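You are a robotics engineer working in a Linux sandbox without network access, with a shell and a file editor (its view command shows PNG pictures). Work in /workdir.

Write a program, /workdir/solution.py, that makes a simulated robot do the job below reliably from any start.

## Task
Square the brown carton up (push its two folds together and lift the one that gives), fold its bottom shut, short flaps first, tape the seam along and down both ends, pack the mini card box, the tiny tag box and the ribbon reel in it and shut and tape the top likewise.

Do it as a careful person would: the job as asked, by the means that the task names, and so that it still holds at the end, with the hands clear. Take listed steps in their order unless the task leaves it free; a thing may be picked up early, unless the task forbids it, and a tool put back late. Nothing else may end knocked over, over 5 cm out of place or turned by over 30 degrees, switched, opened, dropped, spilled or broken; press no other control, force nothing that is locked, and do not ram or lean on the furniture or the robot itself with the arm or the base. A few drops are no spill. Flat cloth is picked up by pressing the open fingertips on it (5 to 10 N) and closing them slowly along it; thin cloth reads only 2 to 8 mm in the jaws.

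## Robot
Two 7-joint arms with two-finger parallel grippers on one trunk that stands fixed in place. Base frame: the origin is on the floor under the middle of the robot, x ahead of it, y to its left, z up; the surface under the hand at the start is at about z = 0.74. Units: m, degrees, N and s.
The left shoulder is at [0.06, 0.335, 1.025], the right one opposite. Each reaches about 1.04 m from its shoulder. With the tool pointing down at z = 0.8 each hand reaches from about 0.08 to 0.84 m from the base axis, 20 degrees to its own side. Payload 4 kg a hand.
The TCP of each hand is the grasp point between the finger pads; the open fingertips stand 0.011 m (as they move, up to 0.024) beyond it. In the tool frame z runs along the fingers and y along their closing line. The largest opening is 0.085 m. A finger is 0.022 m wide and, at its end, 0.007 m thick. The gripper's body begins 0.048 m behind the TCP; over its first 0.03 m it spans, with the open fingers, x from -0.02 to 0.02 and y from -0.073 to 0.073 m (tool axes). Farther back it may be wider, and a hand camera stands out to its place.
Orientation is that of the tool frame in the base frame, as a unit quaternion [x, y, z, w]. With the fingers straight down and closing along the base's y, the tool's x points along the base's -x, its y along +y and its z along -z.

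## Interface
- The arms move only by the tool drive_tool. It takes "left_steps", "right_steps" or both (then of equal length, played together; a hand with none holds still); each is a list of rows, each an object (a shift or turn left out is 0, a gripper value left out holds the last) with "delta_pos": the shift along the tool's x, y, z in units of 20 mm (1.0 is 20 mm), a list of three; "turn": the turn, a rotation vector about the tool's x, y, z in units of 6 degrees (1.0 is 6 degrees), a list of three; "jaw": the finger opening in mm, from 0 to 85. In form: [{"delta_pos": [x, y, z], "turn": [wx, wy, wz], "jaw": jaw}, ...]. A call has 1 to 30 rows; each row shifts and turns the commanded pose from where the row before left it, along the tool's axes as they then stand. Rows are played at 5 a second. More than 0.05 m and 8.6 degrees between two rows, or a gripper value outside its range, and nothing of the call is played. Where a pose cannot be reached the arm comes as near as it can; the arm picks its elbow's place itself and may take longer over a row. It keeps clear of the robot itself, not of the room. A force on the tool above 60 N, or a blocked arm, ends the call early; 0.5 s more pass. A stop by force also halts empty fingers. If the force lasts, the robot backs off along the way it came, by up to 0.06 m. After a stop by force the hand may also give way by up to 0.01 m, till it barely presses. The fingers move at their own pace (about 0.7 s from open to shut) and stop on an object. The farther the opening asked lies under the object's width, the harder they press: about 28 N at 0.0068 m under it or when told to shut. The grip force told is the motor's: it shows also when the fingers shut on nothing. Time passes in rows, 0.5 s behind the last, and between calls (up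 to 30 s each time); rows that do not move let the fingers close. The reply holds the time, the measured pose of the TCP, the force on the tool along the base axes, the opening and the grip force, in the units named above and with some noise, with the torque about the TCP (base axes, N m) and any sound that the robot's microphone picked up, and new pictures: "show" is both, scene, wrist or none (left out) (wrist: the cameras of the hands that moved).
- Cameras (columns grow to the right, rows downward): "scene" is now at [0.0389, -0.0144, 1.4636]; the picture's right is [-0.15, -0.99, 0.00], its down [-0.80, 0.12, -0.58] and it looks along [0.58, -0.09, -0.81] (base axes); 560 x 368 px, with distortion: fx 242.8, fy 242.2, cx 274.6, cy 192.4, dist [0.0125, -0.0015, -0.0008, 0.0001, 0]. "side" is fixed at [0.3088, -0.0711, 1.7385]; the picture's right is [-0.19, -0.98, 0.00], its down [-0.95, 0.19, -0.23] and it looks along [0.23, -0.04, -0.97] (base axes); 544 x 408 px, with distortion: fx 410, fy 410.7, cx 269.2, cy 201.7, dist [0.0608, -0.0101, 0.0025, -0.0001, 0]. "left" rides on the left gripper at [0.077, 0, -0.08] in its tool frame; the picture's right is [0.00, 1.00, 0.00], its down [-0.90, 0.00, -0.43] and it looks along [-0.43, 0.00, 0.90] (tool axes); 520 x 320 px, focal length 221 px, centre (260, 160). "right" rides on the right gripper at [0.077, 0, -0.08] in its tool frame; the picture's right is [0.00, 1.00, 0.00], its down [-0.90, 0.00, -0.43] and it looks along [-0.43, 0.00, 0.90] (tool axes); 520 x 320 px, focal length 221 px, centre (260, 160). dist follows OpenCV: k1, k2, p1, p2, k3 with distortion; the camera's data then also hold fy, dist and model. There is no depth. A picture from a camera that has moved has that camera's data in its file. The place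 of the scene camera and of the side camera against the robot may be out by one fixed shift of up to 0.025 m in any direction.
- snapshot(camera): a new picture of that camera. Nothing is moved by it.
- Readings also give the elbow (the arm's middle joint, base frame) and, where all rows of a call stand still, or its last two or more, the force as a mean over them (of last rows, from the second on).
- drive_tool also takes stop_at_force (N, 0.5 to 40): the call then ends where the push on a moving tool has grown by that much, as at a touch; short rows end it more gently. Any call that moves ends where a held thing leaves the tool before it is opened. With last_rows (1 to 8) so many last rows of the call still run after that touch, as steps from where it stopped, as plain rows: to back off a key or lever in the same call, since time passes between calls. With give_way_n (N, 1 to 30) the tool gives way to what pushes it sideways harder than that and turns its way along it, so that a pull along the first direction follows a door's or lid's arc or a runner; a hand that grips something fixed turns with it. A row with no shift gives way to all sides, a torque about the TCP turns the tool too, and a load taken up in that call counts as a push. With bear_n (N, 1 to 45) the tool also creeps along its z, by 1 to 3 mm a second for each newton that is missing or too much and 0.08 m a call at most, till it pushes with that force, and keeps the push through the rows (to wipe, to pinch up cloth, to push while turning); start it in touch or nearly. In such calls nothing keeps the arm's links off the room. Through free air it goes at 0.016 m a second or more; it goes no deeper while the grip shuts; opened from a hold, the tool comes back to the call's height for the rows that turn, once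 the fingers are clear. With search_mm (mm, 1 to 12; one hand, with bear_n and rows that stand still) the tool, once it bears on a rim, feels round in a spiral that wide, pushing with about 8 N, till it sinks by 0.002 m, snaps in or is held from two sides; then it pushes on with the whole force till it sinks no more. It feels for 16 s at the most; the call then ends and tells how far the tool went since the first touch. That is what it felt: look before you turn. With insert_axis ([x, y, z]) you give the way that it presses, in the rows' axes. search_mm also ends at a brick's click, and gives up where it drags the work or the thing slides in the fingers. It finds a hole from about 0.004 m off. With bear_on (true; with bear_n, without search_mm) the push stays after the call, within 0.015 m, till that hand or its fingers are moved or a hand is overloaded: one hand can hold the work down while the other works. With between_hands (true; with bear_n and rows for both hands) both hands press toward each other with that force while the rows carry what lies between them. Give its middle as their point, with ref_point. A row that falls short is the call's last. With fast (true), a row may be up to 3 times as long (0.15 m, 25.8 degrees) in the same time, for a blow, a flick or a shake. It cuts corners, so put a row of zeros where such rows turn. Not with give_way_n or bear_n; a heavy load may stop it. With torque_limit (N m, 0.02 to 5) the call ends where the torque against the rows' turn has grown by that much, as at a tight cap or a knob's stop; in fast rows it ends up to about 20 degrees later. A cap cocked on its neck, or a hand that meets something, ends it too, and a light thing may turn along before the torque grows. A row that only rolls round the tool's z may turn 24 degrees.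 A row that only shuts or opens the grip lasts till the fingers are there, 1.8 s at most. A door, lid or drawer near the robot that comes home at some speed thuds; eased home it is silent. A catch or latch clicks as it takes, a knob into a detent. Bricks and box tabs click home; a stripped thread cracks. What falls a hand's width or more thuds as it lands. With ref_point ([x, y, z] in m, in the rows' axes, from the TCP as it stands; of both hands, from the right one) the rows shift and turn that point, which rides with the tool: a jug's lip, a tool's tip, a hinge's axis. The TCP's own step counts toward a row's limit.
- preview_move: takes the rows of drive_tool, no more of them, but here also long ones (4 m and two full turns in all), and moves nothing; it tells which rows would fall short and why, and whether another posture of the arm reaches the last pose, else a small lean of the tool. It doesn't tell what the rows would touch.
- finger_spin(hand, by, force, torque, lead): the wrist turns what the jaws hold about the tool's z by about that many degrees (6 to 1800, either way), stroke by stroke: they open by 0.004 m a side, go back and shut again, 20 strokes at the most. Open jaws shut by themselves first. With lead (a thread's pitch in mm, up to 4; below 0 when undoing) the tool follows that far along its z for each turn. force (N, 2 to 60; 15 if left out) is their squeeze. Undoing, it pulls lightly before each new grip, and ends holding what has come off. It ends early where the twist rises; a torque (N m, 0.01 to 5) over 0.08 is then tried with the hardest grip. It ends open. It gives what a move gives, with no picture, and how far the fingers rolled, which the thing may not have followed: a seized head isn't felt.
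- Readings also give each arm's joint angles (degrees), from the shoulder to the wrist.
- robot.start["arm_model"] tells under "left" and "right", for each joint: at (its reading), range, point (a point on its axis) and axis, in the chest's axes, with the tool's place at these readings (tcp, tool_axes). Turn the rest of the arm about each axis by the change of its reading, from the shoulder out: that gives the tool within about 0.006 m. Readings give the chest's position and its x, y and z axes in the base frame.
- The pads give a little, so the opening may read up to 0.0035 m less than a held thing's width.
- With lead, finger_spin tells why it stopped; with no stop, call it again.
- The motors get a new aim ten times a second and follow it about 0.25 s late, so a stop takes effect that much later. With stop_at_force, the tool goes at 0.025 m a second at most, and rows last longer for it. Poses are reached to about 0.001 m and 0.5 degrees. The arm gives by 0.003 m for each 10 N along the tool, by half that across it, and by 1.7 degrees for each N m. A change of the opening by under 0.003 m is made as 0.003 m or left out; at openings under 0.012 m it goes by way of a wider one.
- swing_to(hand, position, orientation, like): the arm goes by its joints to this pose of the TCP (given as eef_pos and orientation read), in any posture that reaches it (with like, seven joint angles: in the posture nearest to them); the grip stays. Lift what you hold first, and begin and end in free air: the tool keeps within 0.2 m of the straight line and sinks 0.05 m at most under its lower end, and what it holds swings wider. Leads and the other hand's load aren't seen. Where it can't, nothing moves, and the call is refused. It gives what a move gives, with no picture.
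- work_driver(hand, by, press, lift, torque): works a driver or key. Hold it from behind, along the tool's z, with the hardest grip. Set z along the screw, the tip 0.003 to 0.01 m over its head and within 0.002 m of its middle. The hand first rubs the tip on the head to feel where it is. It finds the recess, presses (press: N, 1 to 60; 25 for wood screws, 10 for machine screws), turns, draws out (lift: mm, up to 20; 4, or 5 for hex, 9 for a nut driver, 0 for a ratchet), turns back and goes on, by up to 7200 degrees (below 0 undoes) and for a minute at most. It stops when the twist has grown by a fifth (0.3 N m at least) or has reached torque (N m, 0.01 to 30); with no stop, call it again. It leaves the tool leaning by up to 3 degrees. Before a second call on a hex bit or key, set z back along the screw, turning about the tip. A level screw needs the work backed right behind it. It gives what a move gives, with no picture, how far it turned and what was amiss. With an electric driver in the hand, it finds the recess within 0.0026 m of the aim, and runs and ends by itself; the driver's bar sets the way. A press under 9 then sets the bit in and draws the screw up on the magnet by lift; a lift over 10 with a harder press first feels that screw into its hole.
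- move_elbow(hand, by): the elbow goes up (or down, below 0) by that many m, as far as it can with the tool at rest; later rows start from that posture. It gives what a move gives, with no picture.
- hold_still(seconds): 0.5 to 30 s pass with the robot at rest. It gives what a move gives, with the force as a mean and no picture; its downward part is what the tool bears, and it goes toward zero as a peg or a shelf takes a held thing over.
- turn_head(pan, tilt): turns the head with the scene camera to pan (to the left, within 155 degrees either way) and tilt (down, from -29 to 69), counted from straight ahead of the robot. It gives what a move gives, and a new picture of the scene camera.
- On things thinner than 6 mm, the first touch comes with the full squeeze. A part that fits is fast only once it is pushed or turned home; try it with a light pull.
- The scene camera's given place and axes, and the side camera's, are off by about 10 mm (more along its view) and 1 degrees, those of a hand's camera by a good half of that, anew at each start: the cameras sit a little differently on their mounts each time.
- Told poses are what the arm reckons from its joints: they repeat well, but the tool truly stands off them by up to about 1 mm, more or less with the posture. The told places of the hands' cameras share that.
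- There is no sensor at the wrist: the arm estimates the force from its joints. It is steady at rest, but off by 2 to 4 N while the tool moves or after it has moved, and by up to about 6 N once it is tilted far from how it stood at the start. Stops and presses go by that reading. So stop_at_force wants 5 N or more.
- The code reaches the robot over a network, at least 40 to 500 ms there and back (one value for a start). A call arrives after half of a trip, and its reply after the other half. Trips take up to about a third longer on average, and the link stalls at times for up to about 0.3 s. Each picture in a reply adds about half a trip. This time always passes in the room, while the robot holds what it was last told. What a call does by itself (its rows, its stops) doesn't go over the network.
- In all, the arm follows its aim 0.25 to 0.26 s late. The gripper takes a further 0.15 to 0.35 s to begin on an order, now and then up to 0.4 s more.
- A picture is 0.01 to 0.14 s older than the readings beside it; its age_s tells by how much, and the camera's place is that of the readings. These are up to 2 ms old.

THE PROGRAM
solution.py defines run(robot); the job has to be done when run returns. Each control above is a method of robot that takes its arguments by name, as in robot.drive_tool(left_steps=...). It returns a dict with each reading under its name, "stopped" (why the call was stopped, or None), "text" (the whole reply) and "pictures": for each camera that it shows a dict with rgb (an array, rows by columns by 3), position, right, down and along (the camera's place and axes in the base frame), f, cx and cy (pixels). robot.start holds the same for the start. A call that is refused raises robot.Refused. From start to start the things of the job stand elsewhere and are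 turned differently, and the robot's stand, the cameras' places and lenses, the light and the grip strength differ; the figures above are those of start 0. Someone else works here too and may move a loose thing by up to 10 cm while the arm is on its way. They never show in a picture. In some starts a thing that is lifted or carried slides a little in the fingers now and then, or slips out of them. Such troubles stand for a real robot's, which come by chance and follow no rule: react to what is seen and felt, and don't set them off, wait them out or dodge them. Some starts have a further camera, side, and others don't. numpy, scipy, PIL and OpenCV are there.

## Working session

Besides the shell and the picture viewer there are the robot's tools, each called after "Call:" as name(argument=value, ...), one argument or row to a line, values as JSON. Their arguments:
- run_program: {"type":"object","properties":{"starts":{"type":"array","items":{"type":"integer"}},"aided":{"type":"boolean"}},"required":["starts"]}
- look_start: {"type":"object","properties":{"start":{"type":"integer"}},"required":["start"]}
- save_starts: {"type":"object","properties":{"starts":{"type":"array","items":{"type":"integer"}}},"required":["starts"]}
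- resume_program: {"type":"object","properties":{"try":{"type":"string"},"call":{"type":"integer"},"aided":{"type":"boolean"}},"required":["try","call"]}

Start 0 reads:
time: 0.0
left_eef_pos: [0.5148, 0.1741, 1.0267]
left_orientation: [0.0, 1.0, 0.0, 0.0]
left_force: [0.0, 0.0, 0.0]
left_ft_torque: [0.0, 0.0, 0.0]
left_finger_gap: 0.0853
left_gripper_force: 0.1
left_joint angles: [2.7, 26.9, -25.9, 77.9, 11.7, 77.8, 151.4]
left_elbow: [0.2481, 0.327, 1.401]
right_eef_pos: [0.5595, -0.2827, 0.9825]
right_orientation: [0.0, 1.0, 0.0, 0.001]
right_force: [0.0, 0.0, 0.0]
right_ft_torque: [0.0, 0.0, 0.0]
right_finger_gap: 0.0853
right_gripper_force: 0.0
right_joint angles: [-26.6, 42.4, -61.9, 78.3, 37.1, 80.6, 145.5]
right_elbow: [0.3059, -0.4631, 1.339]
chest position: [0.0001, -0.0001, 1.0247]
chest axes: [[1.0, 0.0, 0.0], [0.0, 1.0, 0.0], [0.0, 0.0, 1.0]]
head pan, tilt: [-8.6, 54.4]
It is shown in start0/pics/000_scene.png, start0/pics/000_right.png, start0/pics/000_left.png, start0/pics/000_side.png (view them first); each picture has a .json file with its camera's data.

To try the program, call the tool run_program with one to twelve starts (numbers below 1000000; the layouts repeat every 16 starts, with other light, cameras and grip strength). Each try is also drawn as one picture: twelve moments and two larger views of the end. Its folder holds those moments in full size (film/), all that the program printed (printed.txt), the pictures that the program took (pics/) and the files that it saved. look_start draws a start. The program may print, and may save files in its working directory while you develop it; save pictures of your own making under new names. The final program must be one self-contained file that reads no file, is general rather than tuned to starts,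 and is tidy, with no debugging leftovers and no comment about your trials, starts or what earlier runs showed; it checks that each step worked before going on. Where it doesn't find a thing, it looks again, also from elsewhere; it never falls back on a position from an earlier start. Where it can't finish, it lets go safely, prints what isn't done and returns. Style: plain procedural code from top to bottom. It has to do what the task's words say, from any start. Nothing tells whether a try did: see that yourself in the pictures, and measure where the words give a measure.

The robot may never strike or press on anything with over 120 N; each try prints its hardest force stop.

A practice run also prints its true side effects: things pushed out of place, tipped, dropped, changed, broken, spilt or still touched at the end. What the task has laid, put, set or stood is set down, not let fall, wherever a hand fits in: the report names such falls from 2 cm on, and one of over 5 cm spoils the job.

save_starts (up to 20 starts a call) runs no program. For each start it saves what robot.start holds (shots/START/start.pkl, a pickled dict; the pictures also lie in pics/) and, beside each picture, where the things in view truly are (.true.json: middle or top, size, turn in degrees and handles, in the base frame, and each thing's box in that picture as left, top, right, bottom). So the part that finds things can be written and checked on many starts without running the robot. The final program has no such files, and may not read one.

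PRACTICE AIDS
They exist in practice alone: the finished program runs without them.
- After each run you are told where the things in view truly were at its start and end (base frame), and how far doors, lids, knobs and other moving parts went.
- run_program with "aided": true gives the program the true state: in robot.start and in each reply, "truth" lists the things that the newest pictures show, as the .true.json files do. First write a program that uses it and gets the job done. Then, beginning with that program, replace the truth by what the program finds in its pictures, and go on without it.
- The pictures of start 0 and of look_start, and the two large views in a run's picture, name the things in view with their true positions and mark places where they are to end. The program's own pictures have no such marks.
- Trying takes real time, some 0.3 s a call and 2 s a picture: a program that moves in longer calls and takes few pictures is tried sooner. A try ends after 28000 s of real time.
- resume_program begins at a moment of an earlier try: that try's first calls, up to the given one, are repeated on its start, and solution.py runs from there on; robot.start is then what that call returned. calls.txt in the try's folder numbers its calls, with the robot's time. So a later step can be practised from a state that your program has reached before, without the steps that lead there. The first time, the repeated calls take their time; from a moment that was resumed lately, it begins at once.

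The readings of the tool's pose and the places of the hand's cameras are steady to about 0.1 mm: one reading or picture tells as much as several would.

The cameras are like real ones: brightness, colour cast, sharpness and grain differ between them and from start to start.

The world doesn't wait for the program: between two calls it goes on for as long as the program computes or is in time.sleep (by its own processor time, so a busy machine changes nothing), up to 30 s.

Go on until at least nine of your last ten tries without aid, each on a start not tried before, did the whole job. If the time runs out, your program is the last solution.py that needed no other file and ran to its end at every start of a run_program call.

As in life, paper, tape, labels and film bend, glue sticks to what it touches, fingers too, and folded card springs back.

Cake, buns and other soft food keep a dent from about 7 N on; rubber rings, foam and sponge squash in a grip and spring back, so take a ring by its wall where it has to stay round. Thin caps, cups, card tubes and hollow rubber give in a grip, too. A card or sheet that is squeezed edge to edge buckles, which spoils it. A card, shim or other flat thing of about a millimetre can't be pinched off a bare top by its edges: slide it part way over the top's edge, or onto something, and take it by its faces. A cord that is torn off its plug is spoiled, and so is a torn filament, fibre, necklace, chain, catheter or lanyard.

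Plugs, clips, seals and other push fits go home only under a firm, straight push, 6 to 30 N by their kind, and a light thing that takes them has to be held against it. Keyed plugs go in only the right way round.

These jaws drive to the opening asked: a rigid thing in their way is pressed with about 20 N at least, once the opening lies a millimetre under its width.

```bash
cd /workdir; ls -laR . | head -50; nproc; free -g; python3 -c "import cv2, numpy, scipy; print(cv2.__version__, numpy.__version__, scipy.__version__)"
```

```text
.:
total 16
drwxr-xr-x  4 agent agent 4096 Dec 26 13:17 .
drwxr-xr-x 22 root  root  4096 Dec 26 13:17 ..
drwxr-xr-x  2 agent agent 4096 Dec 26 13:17 pics
drwxr-xr-x  3 agent agent 4096 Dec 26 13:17 start0

./pics:
total 8
drwxr-xr-x 2 agent agent 4096 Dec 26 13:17 .
drwxr-xr-x 4 agent agent 4096 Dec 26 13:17 ..

./start0:
total 12
drwxr-xr-x 3 agent agent 4096 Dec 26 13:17 .
drwxr-xr-x 4 agent agent 4096 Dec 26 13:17 ..
drwxr-xr-x 2 agent agent 4096 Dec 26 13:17 pics

./start0/pics:
total 1160
drwxr-xr-x 2 agent agent   4096 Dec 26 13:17 .
drwxr-xr-x 3 agent agent   4096 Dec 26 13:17 ..
-rw-r--r-- 1 agent agent    196 Jan  1  1970 000_left.json
-rw-r--r-- 1 agent agent 242026 Jan  1  1970 000_left.png
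-rw-r--r-- 1 agent agent    198 Jan  1  1970 000_right.json
-rw-r--r-- 1 agent agent 261180 Jan  1  1970 000_right.png
-rw-r--r-- 1 agent agent    276 Jan  1  1970 000_scene.json
-rw-r--r-- 1 agent agent 328324 Jan  1  1970 000_scene.png
-rw-r--r-- 1 agent agent    278 Jan  1  1970 000_side.json
-rw-r--r-- 1 agent agent 322726 Jan  1  1970 000_side.png
2
               total        used        free      shared  buff/cache   available
Mem:               3           0           3           0           0           3
Swap:              0           0           0
4.12.0 2.3.5 1.16.1
```

View /workdir/start0/pics/000_scene.png

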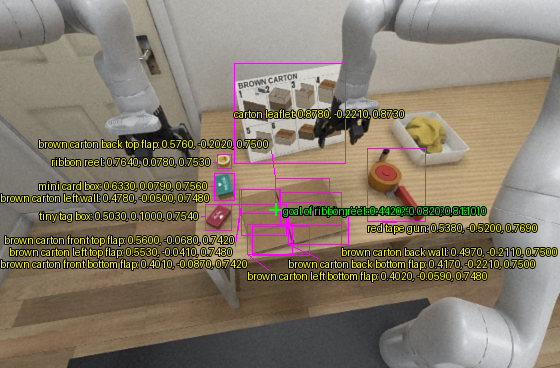

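View /workdir/start0/pics/000_side.png

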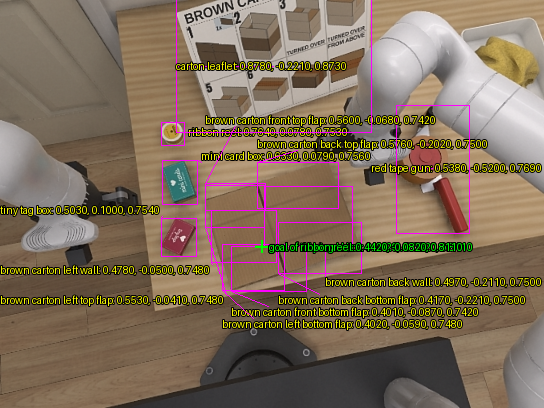

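View /workdir/start0/pics/000_left.png

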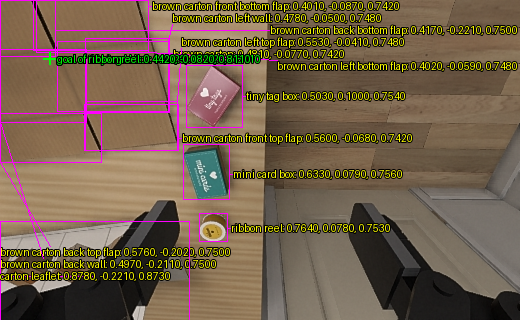

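View /workdir/start0/pics/000_right.png

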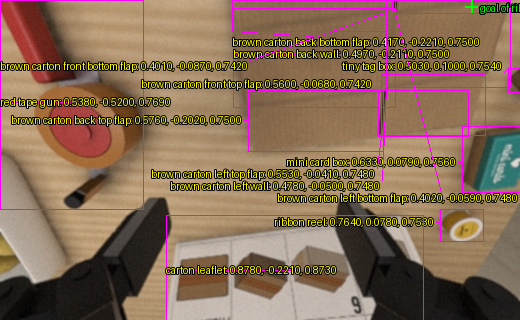

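Call:
save_starts(
  starts=[0,1,2,3,4,5,6,7,8,9,10,11,12,13,14,15],
)

```text
shots/0: start.pkl, pics/000_scene.true.json, pics/000_right.true.json, pics/000_left.true.json, pics/000_side.true.json
shots/1: start.pkl, pics/000_scene.true.json, pics/000_right.true.json, pics/000_left.true.json, pics/000_side.true.json
shots/2: start.pkl, pics/000_scene.true.json, pics/000_right.true.json, pics/000_left.true.json, pics/000_side.true.json
shots/3: start.pkl, pics/000_scene.true.json, pics/000_right.true.json, pics/000_left.true.json, pics/000_side.true.json
shots/4: start.pkl, pics/000_scene.true.json, pics/000_right.true.json, pics/000_left.true.json, pics/000_side.true.json
shots/5: start.pkl, pics/000_scene.true.json, pics/000_right.true.json, pics/000_left.true.json, pics/000_side.true.json
shots/6: start.pkl, pics/000_scene.true.json, pics/000_right.true.json, pics/000_left.true.json, pics/000_side.true.json
shots/7: start.pkl, pics/000_scene.true.json, pics/000_right.true.json, pics/000_left.true.json, pics/000_side.true.json
shots/8: start.pkl, pics/000_scene.true.json, pics/000_right.true.json, pics/000_left.true.json, pics/000_side.true.json
shots/9: start.pkl, pics/000_scene.true.json, pics/000_right.true.json, pics/000_left.true.json, pics/000_side.true.json
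shots/10: start.pkl, pics/000_scene.true.json, pics/000_right.true.json, pics/000_left.true.json, pics/000_side.true.json
shots/11: start.pkl, pics/000_scene.true.json, pics/000_right.true.json, pics/000_left.true.json, pics/000_side.true.json
shots/12: start.pkl, pics/000_scene.true.json, pics/000_right.true.json, pics/000_left.true.json, pics/000_side.true.json
shots/13: start.pkl, pics/000_scene.true.json, pics/000_right.true.json, pics/000_left.true.json, pics/000_side.true.json
shots/14: start.pkl, pics/000_scene.true.json, pics/000_right.true.json, pics/000_left.true.json, pics/000_side.true.json
shots/15: start.pkl, pics/000_scene.true.json, pics/000_right.true.json, pics/000_left.true.json, pics/000_side.true.json
```

```bash
cd /workdir; ls shots/0/pics; cat shots/0/pics/000_side.true.json; echo; cat shots/0/pics/000_side.json; echo; python3 -c "
import pickle
d=pickle.load(open('shots/0/start.pkl','rb'))
for k,v in d.items():
    if k=='pictures':
        for c,p in v.items(): print(c,{a:(b if a!='rgb' else b.shape) for a,b in p.items()})
    else: print(k,':',v)
"
```

```text
000_left.json
000_left.png
000_left.true.json
000_right.json
000_right.png
000_right.true.json
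000_scene.json
000_scene.png
000_scene.true.json
000_side.json
000_side.png
000_side.true.json
{"time_s": 0.0, "things": [{"name": "brown carton", "centre": [0.481, -0.077, 0.742], "size": [0.19, 0.091, 0.004], "yaw": -83.0, "tilt": 0, "foot_top_z": [0.74, 0.743]}, {"name": "mini card box", "centre": [0.633, 0.079, 0.756], "size": [0.09, 0.055, 0.032], "yaw": 9.0, "tilt": 0, "foot_top_z": [0.74, 0.772], "box": [162, 160, 197, 204]}, {"name": "brown carton inside", "top": [0.442, -0.082, 0.811], "size": [0.178, 0.123], "yaw": -83.0}, {"name": "tiny tag box", "centre": [0.503, 0.1, 0.754], "size": [0.075, 0.05, 0.028], "yaw": 144.0, "tilt": 0, "foot_top_z": [0.74, 0.768], "box": [161, 218, 196, 256]}, {"name": "ribbon reel", "centre": [0.764, 0.078, 0.753], "size": [0.052, 0.052, 0.026], "yaw": -167.0, "tilt": 0, "foot_top_z": [0.74, 0.766], "box": [161, 122, 184, 145]}, {"name": "brown carton back top flap", "centre": [0.576, -0.202, 0.75], "handles": [[0.602, -0.199, 0.75]], "moves": "turns", "axis": [-0.12, 0.99, 0.0], "pivot": [0.542, -0.206, 0.75], "now": 0.0, "shut_open": [90.0, 0.0], "box": [257, 162, 338, 208]}, {"name": "brown carton back wall", "centre": [0.497, -0.211, 0.75], "moves": "turns", "axis": [-0.99, -0.12, 0.0], "pivot": [0.508, -0.306, 0.748], "now": 178.0, "shut_open": [90.0, 0.0], "box": [264, 186, 352, 246]}, {"name": "brown carton back bottom flap", "centre": [0.417, -0.221, 0.75], "handles": [[0.395, -0.254, 0.75]], "moves": "turns", "axis": [0.12, -0.99, 0.0], "pivot": [0.451, -0.217, 0.75], "now": 0.0, "shut_open": [90.0, 0.0], "box": [278, 222, 361, 273]}, {"name": "red tape gun", "centre": [0.538, -0.52, 0.769], "size": [0.307, 0.125, 0.058], "yaw": 5.0, "tilt": 0, "foot_top_z": [0.74, 0.798], "handles": [[0.447, -0.545, 0.769]], "box": [396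, 105, 469, 233]}, {"name": "brown carton front top flap", "centre": [0.56, -0.068, 0.742], "handles": [[0.586, -0.065, 0.742]], "moves": "turns", "axis": [0.12, -0.99, 0.0], "pivot": [0.526, -0.072, 0.742], "now": 0.0, "shut_open": [90.0, 0.0], "box": [205, 183, 265, 210]}, {"name": "brown carton left top flap", "centre": [0.553, -0.041, 0.748], "handles": [[0.579, -0.038, 0.748]], "moves": "turns", "axis": [-0.12, 0.99, -0.03], "pivot": [0.519, -0.045, 0.748], "now": 0.0, "shut_open": [90.0, 0.0], "box": [205, 185, 264, 227]}, {"name": "brown carton left wall", "centre": [0.478, -0.05, 0.748], "moves": "turns", "axis": [-0.99, -0.12, 0.0], "pivot": [0.486, -0.117, 0.749], "now": 2.0, "shut_open": [90.0, 0.0], "box": [211, 210, 276, 262]}, {"name": "brown carton front bottom flap", "centre": [0.401, -0.087, 0.742], "handles": [[0.372, -0.059, 0.742]], "moves": "turns", "axis": [-0.12, 0.99, 0.0], "pivot": [0.436, -0.083, 0.742], "now": 0.0, "shut_open": [90.0, 0.0], "box": [231, 246, 306, 291]}, {"name": "carton leaflet", "centre": [0.878, -0.221, 0.873], "size": [0.42, 0.193, 0.265], "yaw": -81.0, "tilt": 0, "foot_top_z": [0.74, 1.005], "box": [176, -4, 371, 132]}, {"name": "brown carton left bottom flap", "centre": [0.402, -0.059, 0.748], "handles": [[0.379, -0.083, 0.749]], "moves": "turns", "axis": [0.12, -0.99, 0.03], "pivot": [0.436, -0.055, 0.748], "now": 0.0, "shut_open": [90.0, 0.0], "box": [222, 244, 284, 290]}]}
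{"position": [0.3088, -0.0711, 1.7385], "right": [-0.1905, -0.9817, 0.0], "down": [-0.9549, 0.1853, -0.232], "along": [0.2278, -0.0442, -0.9727], "f": 410.0, "cx": 269.2, "cy": 201.7, "fy": 410.7, "dist": [0.0608, -0.0101, 0.0025, -0.0001, 0], "model": "radial", "age_s": 0.022}
stopped : None
text : time: 0.0
left_eef_pos: [0.5148, 0.1741, 1.0267]
left_orientation: [0.0, 1.0, 0.0, 0.0]
left_force: [0.0, 0.0, 0.0]
left_ft_torque: [0.0, 0.0, 0.0]
left_finger_gap: 0.0853
left_gripper_force: 0.1
left_joint angles: [2.7, 26.9, -25.9, 77.9, 11.7, 77.8, 151.4]
left_elbow: [0.2481, 0.327, 1.401]
right_eef_pos: [0.5595, -0.2827, 0.9825]
right_orientation: [0.0, 1.0, 0.0, 0.001]
right_force: [0.0, 0.0, 0.0]
right_ft_torque: [0.0, 0.0, 0.0]
right_finger_gap: 0.0853
right_gripper_force: 0.0
right_joint angles: [-26.6, 42.4, -61.9, 78.3, 37.1, 80.6, 145.5]
right_elbow: [0.3059, -0.4631, 1.339]
chest position: [0.0001, -0.0001, 1.0247]
chest axes: [[1.0, 0.0, 0.0], [0.0, 1.0, 0.0], [0.0, 0.0, 1.0]]
head pan, tilt: [-8.6, 54.4]
time : 0.0
left_eef_pos : [0.5148, 0.1741, 1.0267]
left_orientation : [0.0, 1.0, 0.0, 0.0]
left_force : [0.0, 0.0, 0.0]
left_ft_torque : [0.0, 0.0, 0.0]
left_finger_gap : 0.0853
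left_gripper_force : 0.1
left_joint angles : [2.7, 26.9, -25.9, 77.9, 11.7, 77.8, 151.4]
left_elbow : [0.2481, 0.327, 1.401]
right_eef_pos : [0.5595, -0.2827, 0.9825]
right_orientation : [0.0, 1.0, 0.0, 0.001]
right_force : [0.0, 0.0, 0.0]
right_ft_torque : [0.0, 0.0, 0.0]
right_finger_gap : 0.0853
right_gripper_force : 0.0
right_joint angles : [-26.6, 42.4, -61.9, 78.3, 37.1, 80.6, 145.5]
right_elbow : [0.3059, -0.4631, 1.339]
chest position : [0.0001, -0.0001, 1.0247]
chest axes : [[1.0, 0.0, 0.0], [0.0, 1.0, 0.0], [0.0, 0.0, 1.0]]
head pan, tilt : [-8.6, 54.4]
scene {'position': array([ 0.0389, -0.0144,  1.4636]), 'right': array([-0.15  , -0.9887,  0.    ]), 'down': array([-0.8041,  0.122 , -0.5818]), 'along': array([ 0.5752, -0.0873, -0.8133]), 'f': 242.8, 'cx': 274.6, 'cy': 192.4, 'fy': 242.2, 'dist': array([ 0.0125, -0.0015, -0.0008,  0.0001,  0.    ]), 'model': 'radial', 'age_s': 0.024, 'rgb': (368, 560, 3)}
right {'position': array([ 0.4827, -0.2829,  1.0626]), 'right': array([ 2.e-04,  1.e+00, -4.e-04]), 'down': array([ 9.023e-01, -1.000e-04,  4.311e-01]), 'along': array([ 4.311e-01, -5.000e-04, -9.023e-01]), 'f': 220.9, 'cx': 260.0, 'cy': 160.0, 'age_s': 0.039, 'rgb': (320, 520, 3)}
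left {'position': array([0.4381, 0.1739, 1.1072]), 'right': array([-6.e-04,  1.e+00, -7.e-04]), 'down': array([9.026e-01, 8.000e-04, 4.306e-01]), 'along': array([ 4.306e-01, -3.000e-04, -9.026e-01]), 'f': 220.9, 'cx': 260.0, 'cy': 160.0, 'age_s': 0.03, 'rgb': (320, 520, 3)}
side {'position': array([ 0.3088, -0.0711,  1.7385]), 'right': array([-0.1905, -0.9817,  0.    ]), 'down': array([-0.9549,  0.1853, -0.232 ]), 'along': array([ 0.2278, -0.0442, -0.9727]), 'f': 410.0, 'cx': 269.2, 'cy': 201.7, 'fy': 410.7, 'dist': array([ 0.0608, -0.0101,  0.0025, -0.0001,  0.    ]), 'model': 'radial', 'age_s': 0.022, 'rgb': (408, 544, 3)}
arm_model : {'left': {'at': [2.69, 26.9, -25.93, 77.91, 11.68, 77.81, 151.36], 'range': [[-175.0, 175.0], [-126.0, 126.0], [-175.0, 175.0], [2.0, 145.0], [-175.0, 175.0], [-117.0, 117.0], [-175.0, 175.0]], 'point': [[0.06, 0.33, -0.1284], [0.0603, 0.3354, 0.0], [0.1556, 0.3373, 0.1876], [0.248, 0.3272, 0.3765], [0.424, 0.224, 0.3338], [0.5148, 0.1742, 0.3114], [0.5148, 0.174, 0.144]], 'axis': [[0.0, 0.0, -1.0], [0.0469, 0.9989, 0.0], [0.4519, -0.0212, 0.8918], [0.4317, 0.88, -0.1978], [0.858, -0.4684, -0.211], [0.4792, 0.8777, 0.0001], [0.0002, 0.0, -1.0]], 'slides': [False, False, False, False, False, False, False], 'tcp': [0.5148, 0.174, 0.0019], 'tool_axes': [[-1.0, -0.0001, -0.0002], [-0.0001, 1.0, 0.0], [0.0002, 0.0, -1.0]]}, 'right': {'at': [-26.63, 42.41, -61.88, 78.33, 37.09, 80.62, 145.52], 'range': [[-175.0, 175.0], [-126.0, 126.0], [-175.0, 175.0], [2.0, 145.0], [-175.0, 175.0], [-117.0, 117.0], [-175.0, 175.0]], 'point': [[0.06, -0.33, -0.1284], [0.0576, -0.3348, 0.0], [0.1816, -0.4041, 0.1553], [0.306, -0.4632, 0.3145], [0.4733, -0.3423, 0.2845], [0.5594, -0.283, 0.2673], [0.5595, -0.2829, 0.0999]], 'axis': [[0.0, 0.0, 1.0], [0.4483, 0.8939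, 0.0], [-0.6029, 0.3023, -0.7383], [-0.3707, 0.7133, 0.5948], [-0.8138, -0.5581, 0.162], [-0.5656, 0.8247, -0.0004], [-0.001, -0.0002, 1.0]], 'slides': [False, False, False, False, False, False, False], 'tcp': [0.5596, -0.2828, -0.0422], 'tool_axes': [[-1.0, 0.0006, -0.001], [0.0006, 1.0, 0.0002], [0.001, 0.0002, -1.0]]}}
```

```bash
cd /workdir; mkdir -p tmp; cat > summ.py <<'E'
import pickle, json, glob
for s in range(16):
    th={}
    for c in ['scene','side','left','right']:
        try: j=json.load(open(f'shots/{s}/pics/000_{c}.true.json'))
        except Exception as e: continue
        for t in j['things']: th[t['name']]=t
    d=pickle.load(open(f'shots/{s}/start.pkl','rb'))
    print('---',s,list(d['pictures']),d['left_eef_pos'],d['right_eef_pos'],d['head pan, tilt'],d['chest position'])
    for n,t in sorted(th.items()):
        if 'flap' in n or 'wall' in n: continue
        print('  ',n,t.get('centre',t.get('top')),t.get('size'),t.get('yaw'),t.get('handles',''))
    print('  ',sorted(n[13:] for n in th if 'flap' in n or 'wall' in n), th.get('brown carton left wall',{}).get('now'))
E
python3 summ.py
```

```text
--- 0 ['scene', 'right', 'left', 'side'] [0.5148, 0.1741, 1.0267] [0.5595, -0.2827, 0.9825] [-8.6, 54.4] [0.0001, -0.0001, 1.0247]
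   brown carton [0.481, -0.077, 0.742] [0.19, 0.091, 0.004] -83.0 
   brown carton inside [0.442, -0.082, 0.811] [0.178, 0.123] -83.0 
   carton leaflet [0.878, -0.221, 0.873] [0.42, 0.193, 0.265] -81.0 
   mini card box [0.633, 0.079, 0.756] [0.09, 0.055, 0.032] 9.0 
   red tape gun [0.538, -0.52, 0.769] [0.307, 0.125, 0.058] 5.0 [[0.447, -0.545, 0.769]]
   ribbon reel [0.764, 0.078, 0.753] [0.052, 0.052, 0.026] -167.0 
   tiny tag box [0.503, 0.1, 0.754] [0.075, 0.05, 0.028] 144.0 
   ['back bottom flap', 'back top flap', 'back wall', 'front bottom flap', 'front top flap', 'left bottom flap', 'left top flap', 'left wall'] 2.0
--- 1 ['scene', 'right', 'left', 'side'] [0.4884, 0.2369, 1.0053] [0.5082, -0.1931, 1.0484] [-1.6, 56.5] [0.0001, 0.0, 1.0249]
   brown carton [0.572, -0.017, 0.742] [0.19, 0.091, 0.004] -87.0 
   brown carton inside [0.532, -0.019, 0.811] [0.178, 0.123] -87.0 
   carton leaflet [0.872, -0.04, 0.873] [0.42, 0.193, 0.265] -103.0 
   mini card box [0.491, 0.163, 0.756] [0.09, 0.055, 0.032] 138.0 
   red tape gun [0.539, -0.456, 0.769] [0.307, 0.125, 0.058] -25.0 [[0.447, -0.432, 0.769]]
   ribbon reel [0.677, 0.122, 0.753] [0.052, 0.052, 0.026] 163.0 
   tiny tag box [0.384, 0.0, 0.754] [0.075, 0.05, 0.028] 97.0 
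   ['back bottom flap', 'back top flap', 'back wall', 'front bottom flap', 'front top flap', 'left bottom flap', 'left top flap', 'left wall'] 2.0
--- 2 ['scene', 'right', 'left', 'side'] [0.498, 0.2171, 1.0637] [0.5145, -0.1755, 1.0114] [-8.1, 60.6] [0.0001, 0.0, 1.0246]
   brown carton [0.425, -0.061, 0.742] [0.19, 0.091, 0.004] -102.0 
   brown carton inside [0.387, -0.053, 0.811] [0.178, 0.123] -102.0 
   carton leaflet [0.793, -0.14, 0.873] [0.42, 0.193, 0.265] -88.0 
   mini card box [0.477, 0.156, 0.756] [0.09, 0.055, 0.032] -95.0 
   red tape gun [0.462, -0.389, 0.769] [0.307, 0.125, 0.058] 16.0 [[0.376, -0.432, 0.769]]
   ribbon reel [0.593, 0.057, 0.753] [0.052, 0.052, 0.026] -128.0 
   tiny tag box [0.382, 0.114, 0.754] [0.075, 0.05, 0.028] 128.0 
   ['back bottom flap', 'back top flap', 'back wall', 'front bottom flap', 'front top flap', 'left bottom flap', 'left top flap', 'left wall'] 2.0
--- 3 ['scene', 'right', 'left', 'side'] [0.426, 0.1734, 1.0671] [0.4144, -0.198, 1.0755] [-4.4, 53.5] [0.0001, 0.0001, 1.0247]
   brown carton [0.522, -0.14, 0.742] [0.19, 0.091, 0.004] -103.0 
   brown carton inside [0.483, -0.132, 0.811] [0.178, 0.123] -103.0 
   mini card box [0.583, 0.125, 0.756] [0.09, 0.055, 0.032] -124.0 
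   red tape gun [0.511, -0.479, 0.769] [0.307, 0.125, 0.058] 0.0 [[0.417, -0.497, 0.769]]
   ribbon reel [0.68, 0.147, 0.753] [0.052, 0.052, 0.026] 22.0 
   tiny tag box [0.589, 0.014, 0.754] [0.075, 0.05, 0.028] 173.0 
   ['back bottom flap', 'back top flap', 'back wall', 'front bottom flap', 'front top flap', 'left bottom flap', 'left top flap', 'left wall'] 2.0
--- 4 ['scene', 'right', 'left', 'side'] [0.538, 0.0753, 1.0297] [0.4644, -0.2821, 1.0148] [-13.1, 60.2] [-0.0, 0.0001, 1.0247]
   brown carton [0.496, -0.151, 0.742] [0.19, 0.091, 0.004] -90.0 
   brown carton inside [0.456, -0.151, 0.811] [0.178, 0.123] -90.0 
   carton leaflet [0.823, -0.16, 0.873] [0.42, 0.193, 0.265] -88.0 
   mini card box [0.635, 0.071, 0.756] [0.09, 0.055, 0.032] 21.0 
   red tape gun [0.448, -0.507, 0.769] [0.307, 0.125, 0.058] 23.0 [[0.368, -0.56, 0.769]]
   ribbon reel [0.493, 0.04, 0.753] [0.052, 0.052, 0.026] -120.0 
   tiny tag box [0.327, 0.001, 0.754] [0.075, 0.05, 0.028] -179.0 
   ['back bottom flap', 'back top flap', 'back wall', 'front bottom flap', 'front top flap', 'left bottom flap', 'left top flap', 'left wall'] 2.0
--- 5 ['scene', 'right', 'left', 'side'] [0.5401, 0.0606, 1.0712] [0.4669, -0.2789, 1.0658] [-9.0, 56.1] [0.0, -0.0001, 1.0247]
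   brown carton [0.559, -0.2, 0.742] [0.19, 0.091, 0.004] -96.0 
   brown carton inside [0.519, -0.195, 0.811] [0.178, 0.123] -96.0 
   mini card box [0.574, 0.035, 0.756] [0.09, 0.055, 0.032] 119.0 
   red tape gun [0.552, -0.499, 0.769] [0.307, 0.125, 0.058] -16.0 [[0.458, -0.49, 0.769]]
   ribbon reel [0.376, -0.049, 0.753] [0.052, 0.052, 0.026] -87.0 
   tiny tag box [0.694, 0.056, 0.754] [0.075, 0.05, 0.028] -52.0 
   ['back bottom flap', 'back top flap', 'back wall', 'front bottom flap', 'front top flap', 'left bottom flap', 'left top flap', 'left wall'] 2.0
--- 6 ['scene', 'right', 'left', 'side'] [0.3744, 0.0426, 1.0242] [0.4931, -0.3799, 0.9887] [-7.4, 56.8] [-0.0001, 0.0001, 1.0249]
   brown carton [0.523, -0.221, 0.742] [0.19, 0.091, 0.004] -106.0 
   brown carton inside [0.485, -0.21, 0.811] [0.178, 0.123] -106.0 
   carton leaflet [0.868, -0.227, 0.873] [0.42, 0.193, 0.265] -80.0 
   mini card box [0.501, 0.018, 0.756] [0.09, 0.055, 0.032] 145.0 
   red tape gun [0.612, -0.534, 0.769] [0.307, 0.125, 0.058] -2.0 [[0.518, -0.549, 0.769]]
   ribbon reel [0.638, -0.084, 0.753] [0.052, 0.052, 0.026] 81.0 
   tiny tag box [0.38, -0.046, 0.754] [0.075, 0.05, 0.028] 50.0 
   ['back bottom flap', 'back top flap', 'back wall', 'front bottom flap', 'front top flap', 'left bottom flap', 'left top flap', 'left wall'] 2.0
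--- 7 ['scene', 'right', 'left', 'side'] [0.4969, 0.2197, 1.034] [0.5398, -0.319, 1.0011] [-1.9, 61.4] [-0.0001, 0.0001, 1.0248]
   brown carton [0.41, -0.111, 0.742] [0.19, 0.091, 0.004] -85.0 
   brown carton inside [0.371, -0.114, 0.811] [0.178, 0.123] -85.0 
   carton leaflet [0.699, -0.041, 0.873] [0.42, 0.193, 0.265] -94.0 
   mini card box [0.454, 0.067, 0.756] [0.09, 0.055, 0.032] 16.0 
   red tape gun [0.411, -0.478, 0.769] [0.307, 0.125, 0.058] -19.0 [[0.317, -0.464, 0.769]]
   ribbon reel [0.526, 0.162, 0.753] [0.052, 0.052, 0.026] -142.0 
   tiny tag box [0.328, 0.102, 0.754] [0.075, 0.05, 0.028] 166.0 
   ['back bottom flap', 'back top flap', 'back wall', 'front bottom flap', 'front top flap', 'left bottom flap', 'left top flap', 'left wall'] 2.0
--- 8 ['scene', 'right', 'left', 'side'] [0.481, 0.2522, 1.029] [0.4557, -0.0599, 0.9957] [30.4, 60.4] [0.0002, 0.0001, 1.0247]
   brown carton [0.427, 0.005, 0.742] [0.19, 0.091, 0.004] -97.0 
   brown carton inside [0.388, 0.01, 0.811] [0.178, 0.123] -97.0 
   carton leaflet [0.82, -0.035, 0.873] [0.42, 0.193, 0.265] -78.0 
   mini card box [0.566, 0.17, 0.756] [0.09, 0.055, 0.032] -73.0 
   red tape gun [0.497, -0.329, 0.769] [0.307, 0.125, 0.058] 17.0 [[0.413, -0.373, 0.769]]
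   ribbon reel [0.29, 0.118, 0.753] [0.052, 0.052, 0.026] -162.0 
   tiny tag box [0.295, 0.215, 0.754] [0.075, 0.05, 0.028] 57.0 
   ['back bottom flap', 'back top flap', 'back wall', 'front bottom flap', 'front top flap', 'left bottom flap', 'left top flap', 'left wall'] 2.0
--- 9 ['scene', 'right', 'left', 'side'] [0.4434, 0.121, 1.063] [0.5, -0.2126, 1.0155] [2.2, 53.2] [0.0001, 0.0001, 1.0248]
   brown carton [0.585, -0.118, 0.742] [0.19, 0.091, 0.004] -74.0 
   brown carton inside [0.547, -0.129, 0.811] [0.178, 0.123] -74.0 
   carton leaflet [0.88, -0.256, 0.873] [0.42, 0.193, 0.265] -92.0 
   mini card box [0.732, 0.092, 0.756] [0.09, 0.055, 0.032] 111.0 
   red tape gun [0.559, -0.508, 0.769] [0.307, 0.125, 0.058] 15.0 [[0.473, -0.549, 0.769]]
   ribbon reel [0.613, 0.058, 0.753] [0.052, 0.052, 0.026] 65.0 
   tiny tag box [0.433, 0.109, 0.754] [0.075, 0.05, 0.028] 42.0 
   ['back bottom flap', 'back top flap', 'back wall', 'front bottom flap', 'front top flap', 'left bottom flap', 'left top flap', 'left wall'] 2.0
--- 10 ['scene', 'right', 'left', 'side'] [0.454, 0.0727, 1.056] [0.5518, -0.2981, 0.9824] [-9.3, 59.8] [0.0001, -0.0001, 1.0248]
   brown carton [0.35, -0.141, 0.742] [0.19, 0.091, 0.004] -105.0 
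   brown carton inside [0.311, -0.131, 0.811] [0.178, 0.123] -105.0 
   carton leaflet [0.702, -0.2, 0.873] [0.42, 0.193, 0.265] -85.0 
   mini card box [0.457, 0.054, 0.756] [0.09, 0.055, 0.032] 99.0 
   red tape gun [0.402, -0.506, 0.769] [0.307, 0.125, 0.058] 13.0 [[0.315, -0.544, 0.769]]
   ribbon reel [0.627, 0.103, 0.753] [0.052, 0.052, 0.026] 5.0 
   tiny tag box [0.327, 0.035, 0.754] [0.075, 0.05, 0.028] 113.0 
   ['back bottom flap', 'back top flap', 'back wall', 'front bottom flap', 'front top flap', 'left bottom flap', 'left top flap', 'left wall'] 2.0
--- 11 ['scene', 'right', 'left', 'side'] [0.4484, 0.1027, 1.0719] [0.5391, -0.3207, 1.005] [-14.1, 55.4] [0.0, 0.0001, 1.0251]
   brown carton [0.502, -0.164, 0.742] [0.19, 0.091, 0.004] -100.0 
   brown carton inside [0.463, -0.157, 0.811] [0.178, 0.123] -100.0 
   carton leaflet [0.83, -0.191, 0.873] [0.42, 0.193, 0.265] -83.0 
   mini card box [0.521, 0.003, 0.756] [0.09, 0.055, 0.032] -85.0 
   red tape gun [0.571, -0.515, 0.769] [0.307, 0.125, 0.058] -5.0 [[0.476, -0.524, 0.769]]
   ribbon reel [0.635, -0.028, 0.753] [0.052, 0.052, 0.026] 131.0 
   tiny tag box [0.622, 0.082, 0.754] [0.075, 0.05, 0.028] -178.0 
   ['back bottom flap', 'back top flap', 'back wall', 'front bottom flap', 'front top flap', 'left bottom flap', 'left top flap', 'left wall'] 2.0
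--- 12 ['scene', 'right', 'left', 'side'] [0.4428, 0.1256, 1.0776] [0.4774, -0.2595, 1.0099] [-4.1, 58.3] [0.0001, -0.0, 1.0247]
   brown carton [0.467, -0.086, 0.742] [0.19, 0.091, 0.004] -20.0 
   brown carton inside [0.453, -0.124, 0.811] [0.178, 0.123] -20.0 
   mini card box [0.54, 0.098, 0.756] [0.09, 0.055, 0.032] 113.0 
   red tape gun [0.557, -0.462, 0.769] [0.307, 0.125, 0.058] -17.0 [[0.462, -0.45, 0.769]]
   ribbon reel [0.652, 0.126, 0.753] [0.052, 0.052, 0.026] 51.0 
   tiny tag box [0.347, 0.106, 0.754] [0.075, 0.05, 0.028] 89.0 
   ['back bottom flap', 'back top flap', 'back wall', 'front bottom flap', 'front top flap', 'left bottom flap', 'left top flap', 'left wall'] 2.0
--- 13 ['scene', 'right', 'left', 'side'] [0.5105, 0.1868, 0.9816] [0.5396, -0.2812, 0.9895] [-21.9, 55.2] [0.0001, -0.0, 1.0246]
   brown carton [0.512, -0.137, 0.742] [0.19, 0.091, 0.004] -98.0 
   brown carton inside [0.473, -0.131, 0.811] [0.178, 0.123] -98.0 
   carton leaflet [0.906, -0.134, 0.873] [0.42, 0.193, 0.265] -83.0 
   mini card box [0.558, 0.03, 0.756] [0.09, 0.055, 0.032] 176.0 
   red tape gun [0.534, -0.513, 0.769] [0.307, 0.125, 0.058] 1.0 [[0.441, -0.532, 0.769]]
   ribbon reel [0.703, 0.001, 0.753] [0.052, 0.052, 0.026] 137.0 
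   tiny tag box [0.43, 0.05, 0.754] [0.075, 0.05, 0.028] -133.0 
   ['back bottom flap', 'back top flap', 'back wall', 'front bottom flap', 'front top flap', 'left bottom flap', 'left top flap', 'left wall'] 2.0
--- 14 ['scene', 'right', 'left', 'side'] [0.5283, 0.1275, 1.0249] [0.5071, -0.369, 0.9857] [-12.4, 60.2] [0.0001, -0.0001, 1.0249]
   brown carton [0.431, -0.161, 0.742] [0.19, 0.091, 0.004] -21.0 
   brown carton inside [0.417, -0.198, 0.811] [0.178, 0.123] -21.0 
   carton leaflet [0.792, -0.284, 0.873] [0.42, 0.193, 0.265] -87.0 
   mini card box [0.616, 0.067, 0.756] [0.09, 0.055, 0.032] 98.0 
   red tape gun [0.51, -0.546, 0.769] [0.307, 0.125, 0.058] 8.0 [[0.419, -0.576, 0.769]]
   ribbon reel [0.451, 0.032, 0.753] [0.052, 0.052, 0.026] 25.0 
   tiny tag box [0.343, 0.062, 0.754] [0.075, 0.05, 0.028] -54.0 
   ['back bottom flap', 'back top flap', 'back wall', 'front bottom flap', 'front top flap', 'left bottom flap', 'left top flap', 'left wall'] 2.0
--- 15 ['scene', 'right', 'left', 'side'] [0.4492, 0.0985, 1.0641] [0.4867, -0.2432, 1.0008] [-13.5, 59.9] [-0.0001, -0.0, 1.0248]
   brown carton [0.502, -0.161, 0.742] [0.19, 0.091, 0.004] -112.0 
   brown carton inside [0.465, -0.146, 0.811] [0.178, 0.123] -112.0 
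   carton leaflet [0.865, -0.207, 0.873] [0.42, 0.193, 0.265] -73.0 
   mini card box [0.484, 0.086, 0.756] [0.09, 0.055, 0.032] 90.0 
   red tape gun [0.485, -0.491, 0.769] [0.307, 0.125, 0.058] -8.0 [[0.39, -0.494, 0.769]]
   ribbon reel [0.676, 0.113, 0.753] [0.052, 0.052, 0.026] 144.0 
   tiny tag box [0.373, 0.076, 0.754] [0.075, 0.05, 0.028] -65.0 
   ['back bottom flap', 'back top flap', 'back wall', 'front bottom flap', 'front top flap', 'left bottom flap', 'left top flap', 'left wall'] 2.0
```

```bash
cd /workdir; python3 -c "
from PIL import Image
im=Image.new('RGB',(560*4,368*4))
for s in range(16):
    im.paste(Image.open(f'shots/{s}/pics/000_scene.png'),((s%4)*560,(s//4)*368))
im.save('tmp/all.png')
"
```

```text
(no output)
```

View /workdir/tmp/all.png

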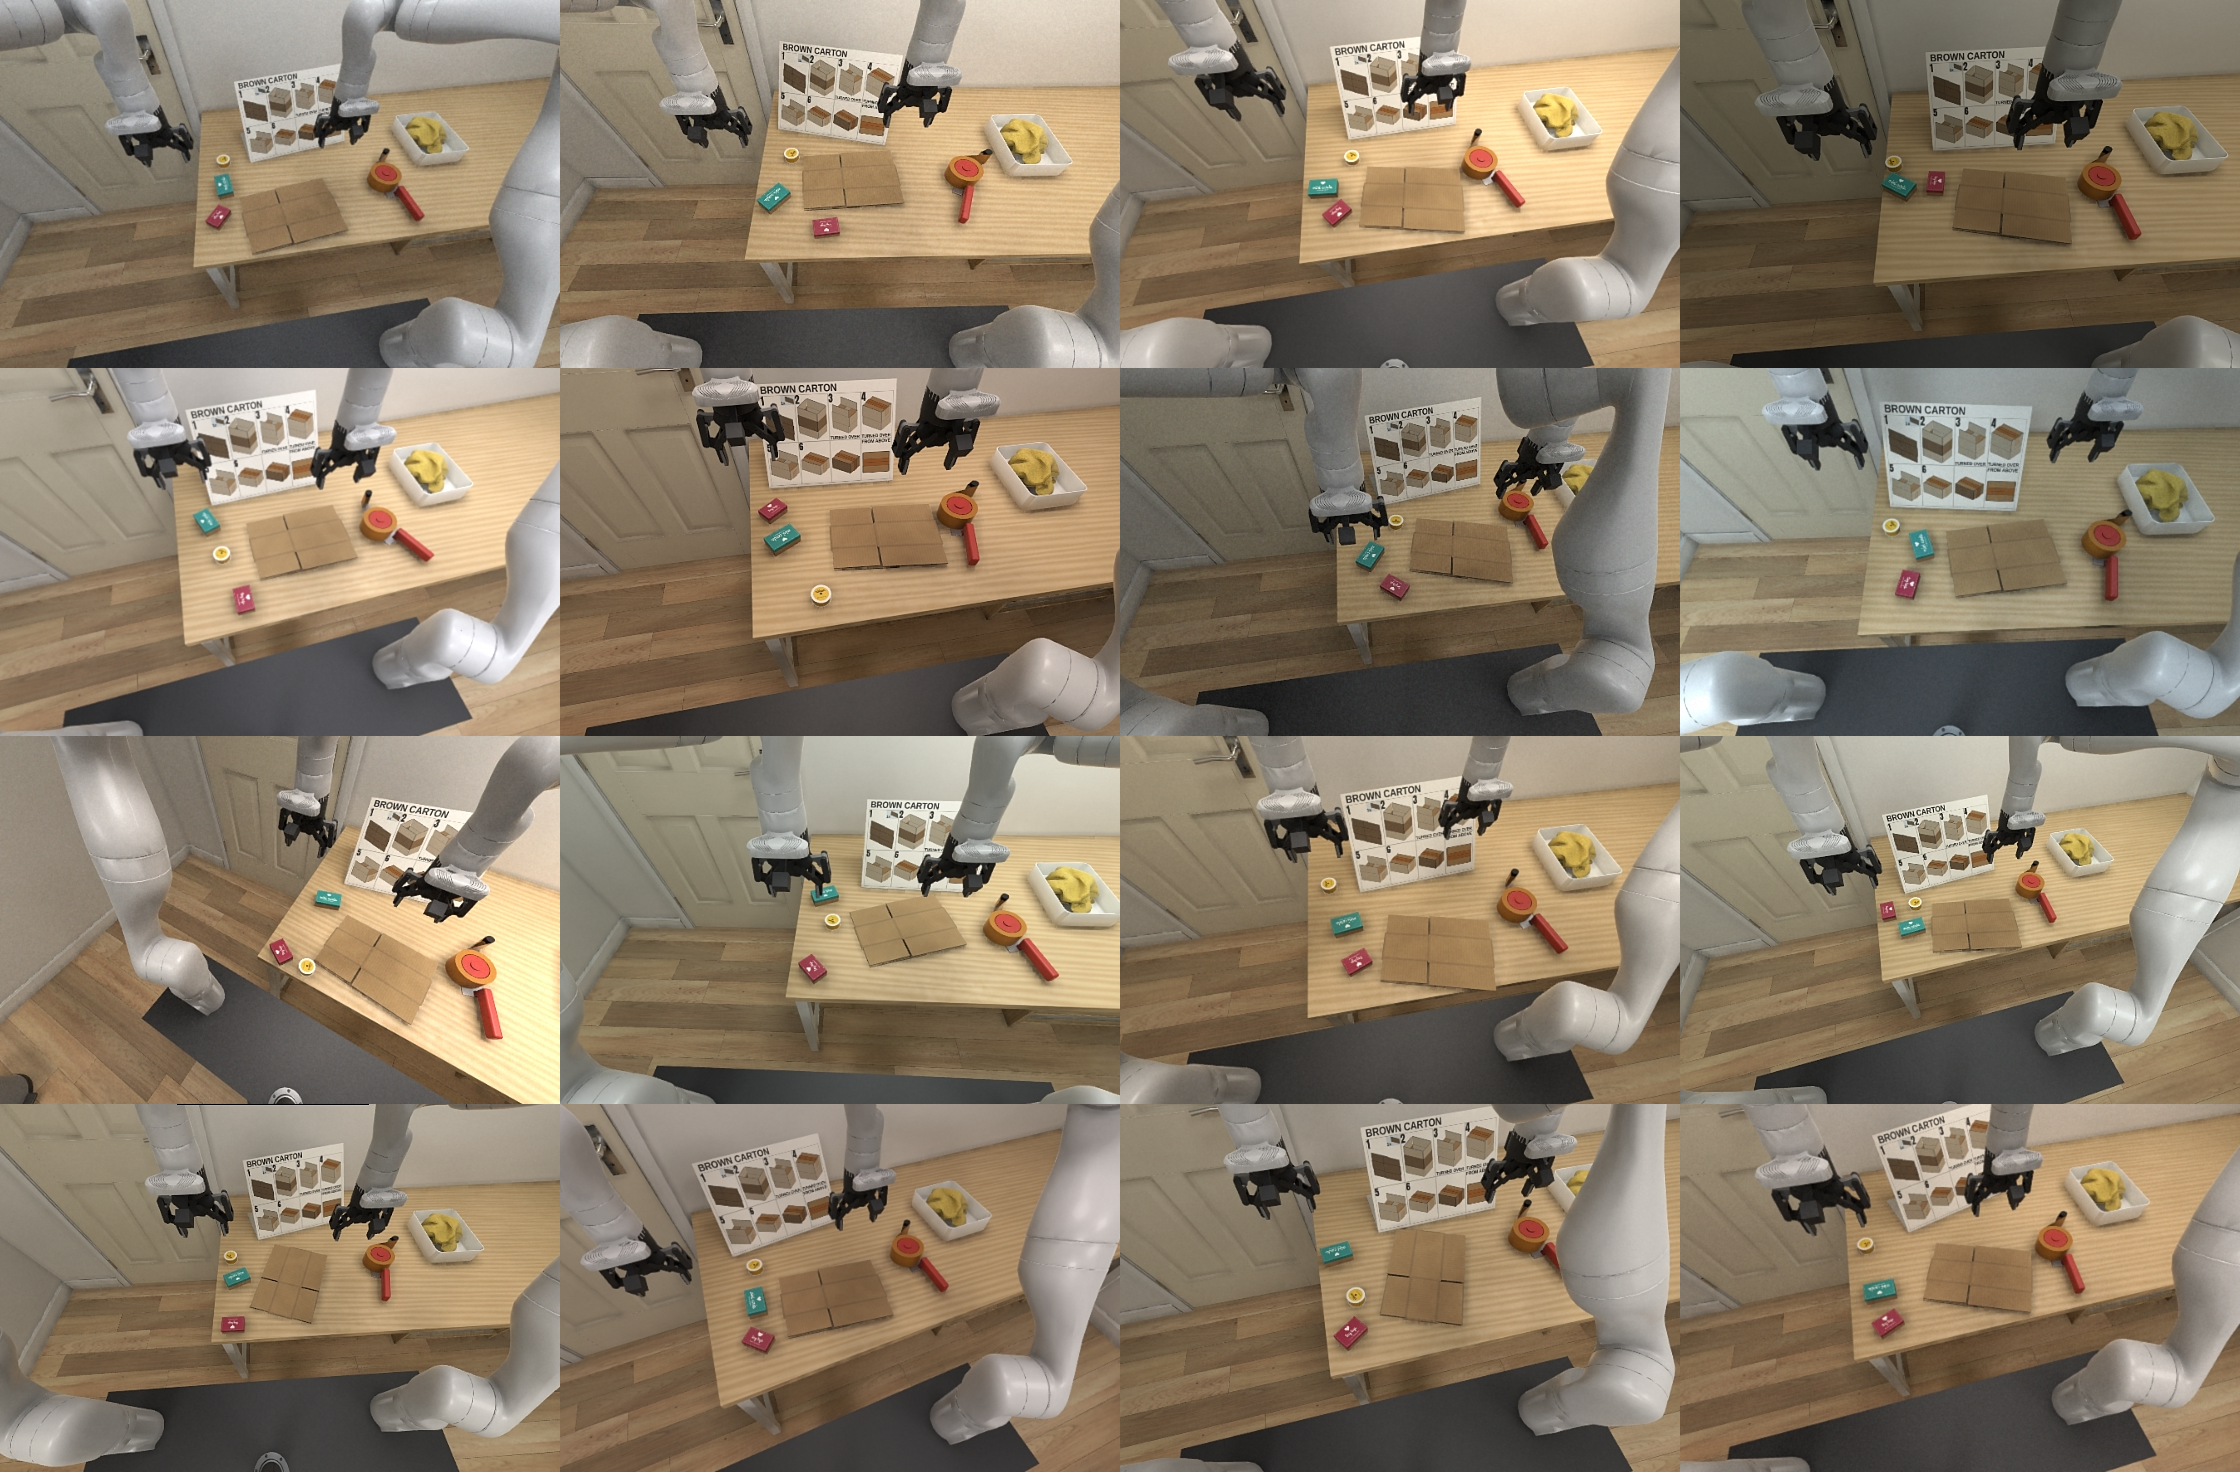

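```bash
cd /workdir; cat > lib0.py <<'E'
import numpy as np, cv2
from scipy.spatial.transform import Rotation as Rot
np.set_printoptions(precision=4, suppress=True, linewidth=160)
DOWN = np.array([[-1., 0, 0], [0, 1, 0], [0, 0, -1]])
S = {}
def rx(a): return Rot.from_euler('x', a, degrees=True).as_matrix()
def ry(a): return Rot.from_euler('y', a, degrees=True).as_matrix()
def rz(a): return Rot.from_euler('z', a, degrees=True).as_matrix()
def V(*a): return np.array(a, float)
def init(robot):
    S['robot'] = robot; S['r'] = robot.start; S['truth'] = {}
    note(robot.start)
def note(r):
    S['r'] = r
    for t in r.get('truth', []) or []: S['truth'][t['name']] = t
    return r
def pose(h):
    r = S['r']
    return np.array(r[h + '_eef_pos'], float), Rot.from_quat(r[h + '_orientation']).as_matrix()
def rows_for(p, R, way, counts):
    rows = []
    for w, n in zip(way, counts):
        q, Q = w[0], w[1]
        rv = Rot.from_matrix(R.T @ Q).as_rotvec() / n
        d = (q - p) / n
        for i in range(n):
            row = {'delta_pos': (R.T @ d / 0.02).tolist(), 'turn': (np.degrees(rv) / 6).tolist()}
            if len(w) > 2 and w[2] is not None: row['jaw'] = float(w[2])
            rows.append(row)
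            R = R @ Rot.from_rotvec(rv).as_matrix()
        p = q
    return rows
def counts_for(p, R, way, step, turn):
    c = []
    for w in way:
        a = np.degrees(Rot.from_matrix(R.T @ w[1]).magnitude())
        c.append(max(1, int(np.ceil(np.linalg.norm(w[0] - p) / step - 1e-6)), int(np.ceil(a / turn - 1e-6))))
        p, R = w[0], w[1]
    return c
def go(left=None, right=None, step=0.04, turn=8., show='none', **kw):
    ways = {h: w for h, w in (('left', left), ('right', right)) if w is not None}
    cs = np.max([counts_for(*pose(h), w, step, turn) for h, w in ways.items()], axis=0)
    rows = {h: rows_for(*pose(h), w, cs) for h, w in ways.items()}
    n = int(sum(cs))
    for i in range(0, n, 30):
        r = note(S['robot'].drive_tool(**{h + '_steps': v[i:i + 30] for h, v in rows.items()}, show=show if i + 30 >= n else 'none', **kw))
        if r['stopped']: print('STOPPED', r['stopped']); break
    for h, w in ways.items():
        p, R = pose(h)
        print(' t%.1f' % r['time'], h, p, 'err', np.round((p - w[-1][0]) * 1000, 1), '%.1f' % np.degrees(Rot.from_matrix(R.T @ w[-1][1]).magnitude()), 'F', r[h + '_force'], 'gap', r[h + '_finger_gap'], 'q', np.round(r[h + '_joint angles']).astype(int).tolist())
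    return r
def snap(c): return note(S['robot'].snapshot(camera=c))
E
cat > mk.sh <<'E'
#!/bin/bash
# usage: mk.sh file...  -> concatenates into solution.py
cat "$@" > /workdir/solution.py
E
chmod +x mk.sh
cat > e1.py <<'E'

def run(robot):
    init(robot)
    # leaflet
    go(right=[(V(0.5,-0.35,1.0), DOWN)])
    R = rz(9) @ ry(-45) @ DOWN
    r = go(right=[(V(0.70,-0.245,0.99), R)], show='wrist')
    print(r['text'])
    r = go(right=[(V(0.72,-0.16,1.0), R)], show='wrist')
    r = go(right=[(V(0.75,-0.33,1.0), R)], show='wrist')
    R = rz(9) @ ry(-30) @ DOWN
    r = go(right=[(V(0.73,-0.32,0.88), R)], show='wrist')
    r = go(right=[(V(0.71,-0.16,0.88), R)], show='wrist')
    # gun
    go(right=[(V(0.6,-0.3,0.95), DOWN)])
    R = ry(25) @ DOWN
    r = go(right=[(V(0.60,-0.52,0.90), R)], show='wrist')
    r = go(right=[(V(0.66,-0.50,0.85), R)], show='wrist')
    r = go(right=[(V(0.53,-0.50,0.85), R)], show='wrist')
    go(right=[(V(0.6,-0.45,0.95), DOWN)])
    R = rz(-90) @ ry(-20) @ DOWN
    r = go(right=[(V(0.57,-0.42,0.81), R)], show='wrist')
    go(right=[(V(0.57,-0.42,0.95), R)])
    R = rz(0) @ ry(-20) @ DOWN
    r = go(right=[(V(0.33,-0.15,0.80), R)], show='wrist')
    print(r['truth'])
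E
./mk.sh lib0.py e1.py
```

```text
(no output)
```

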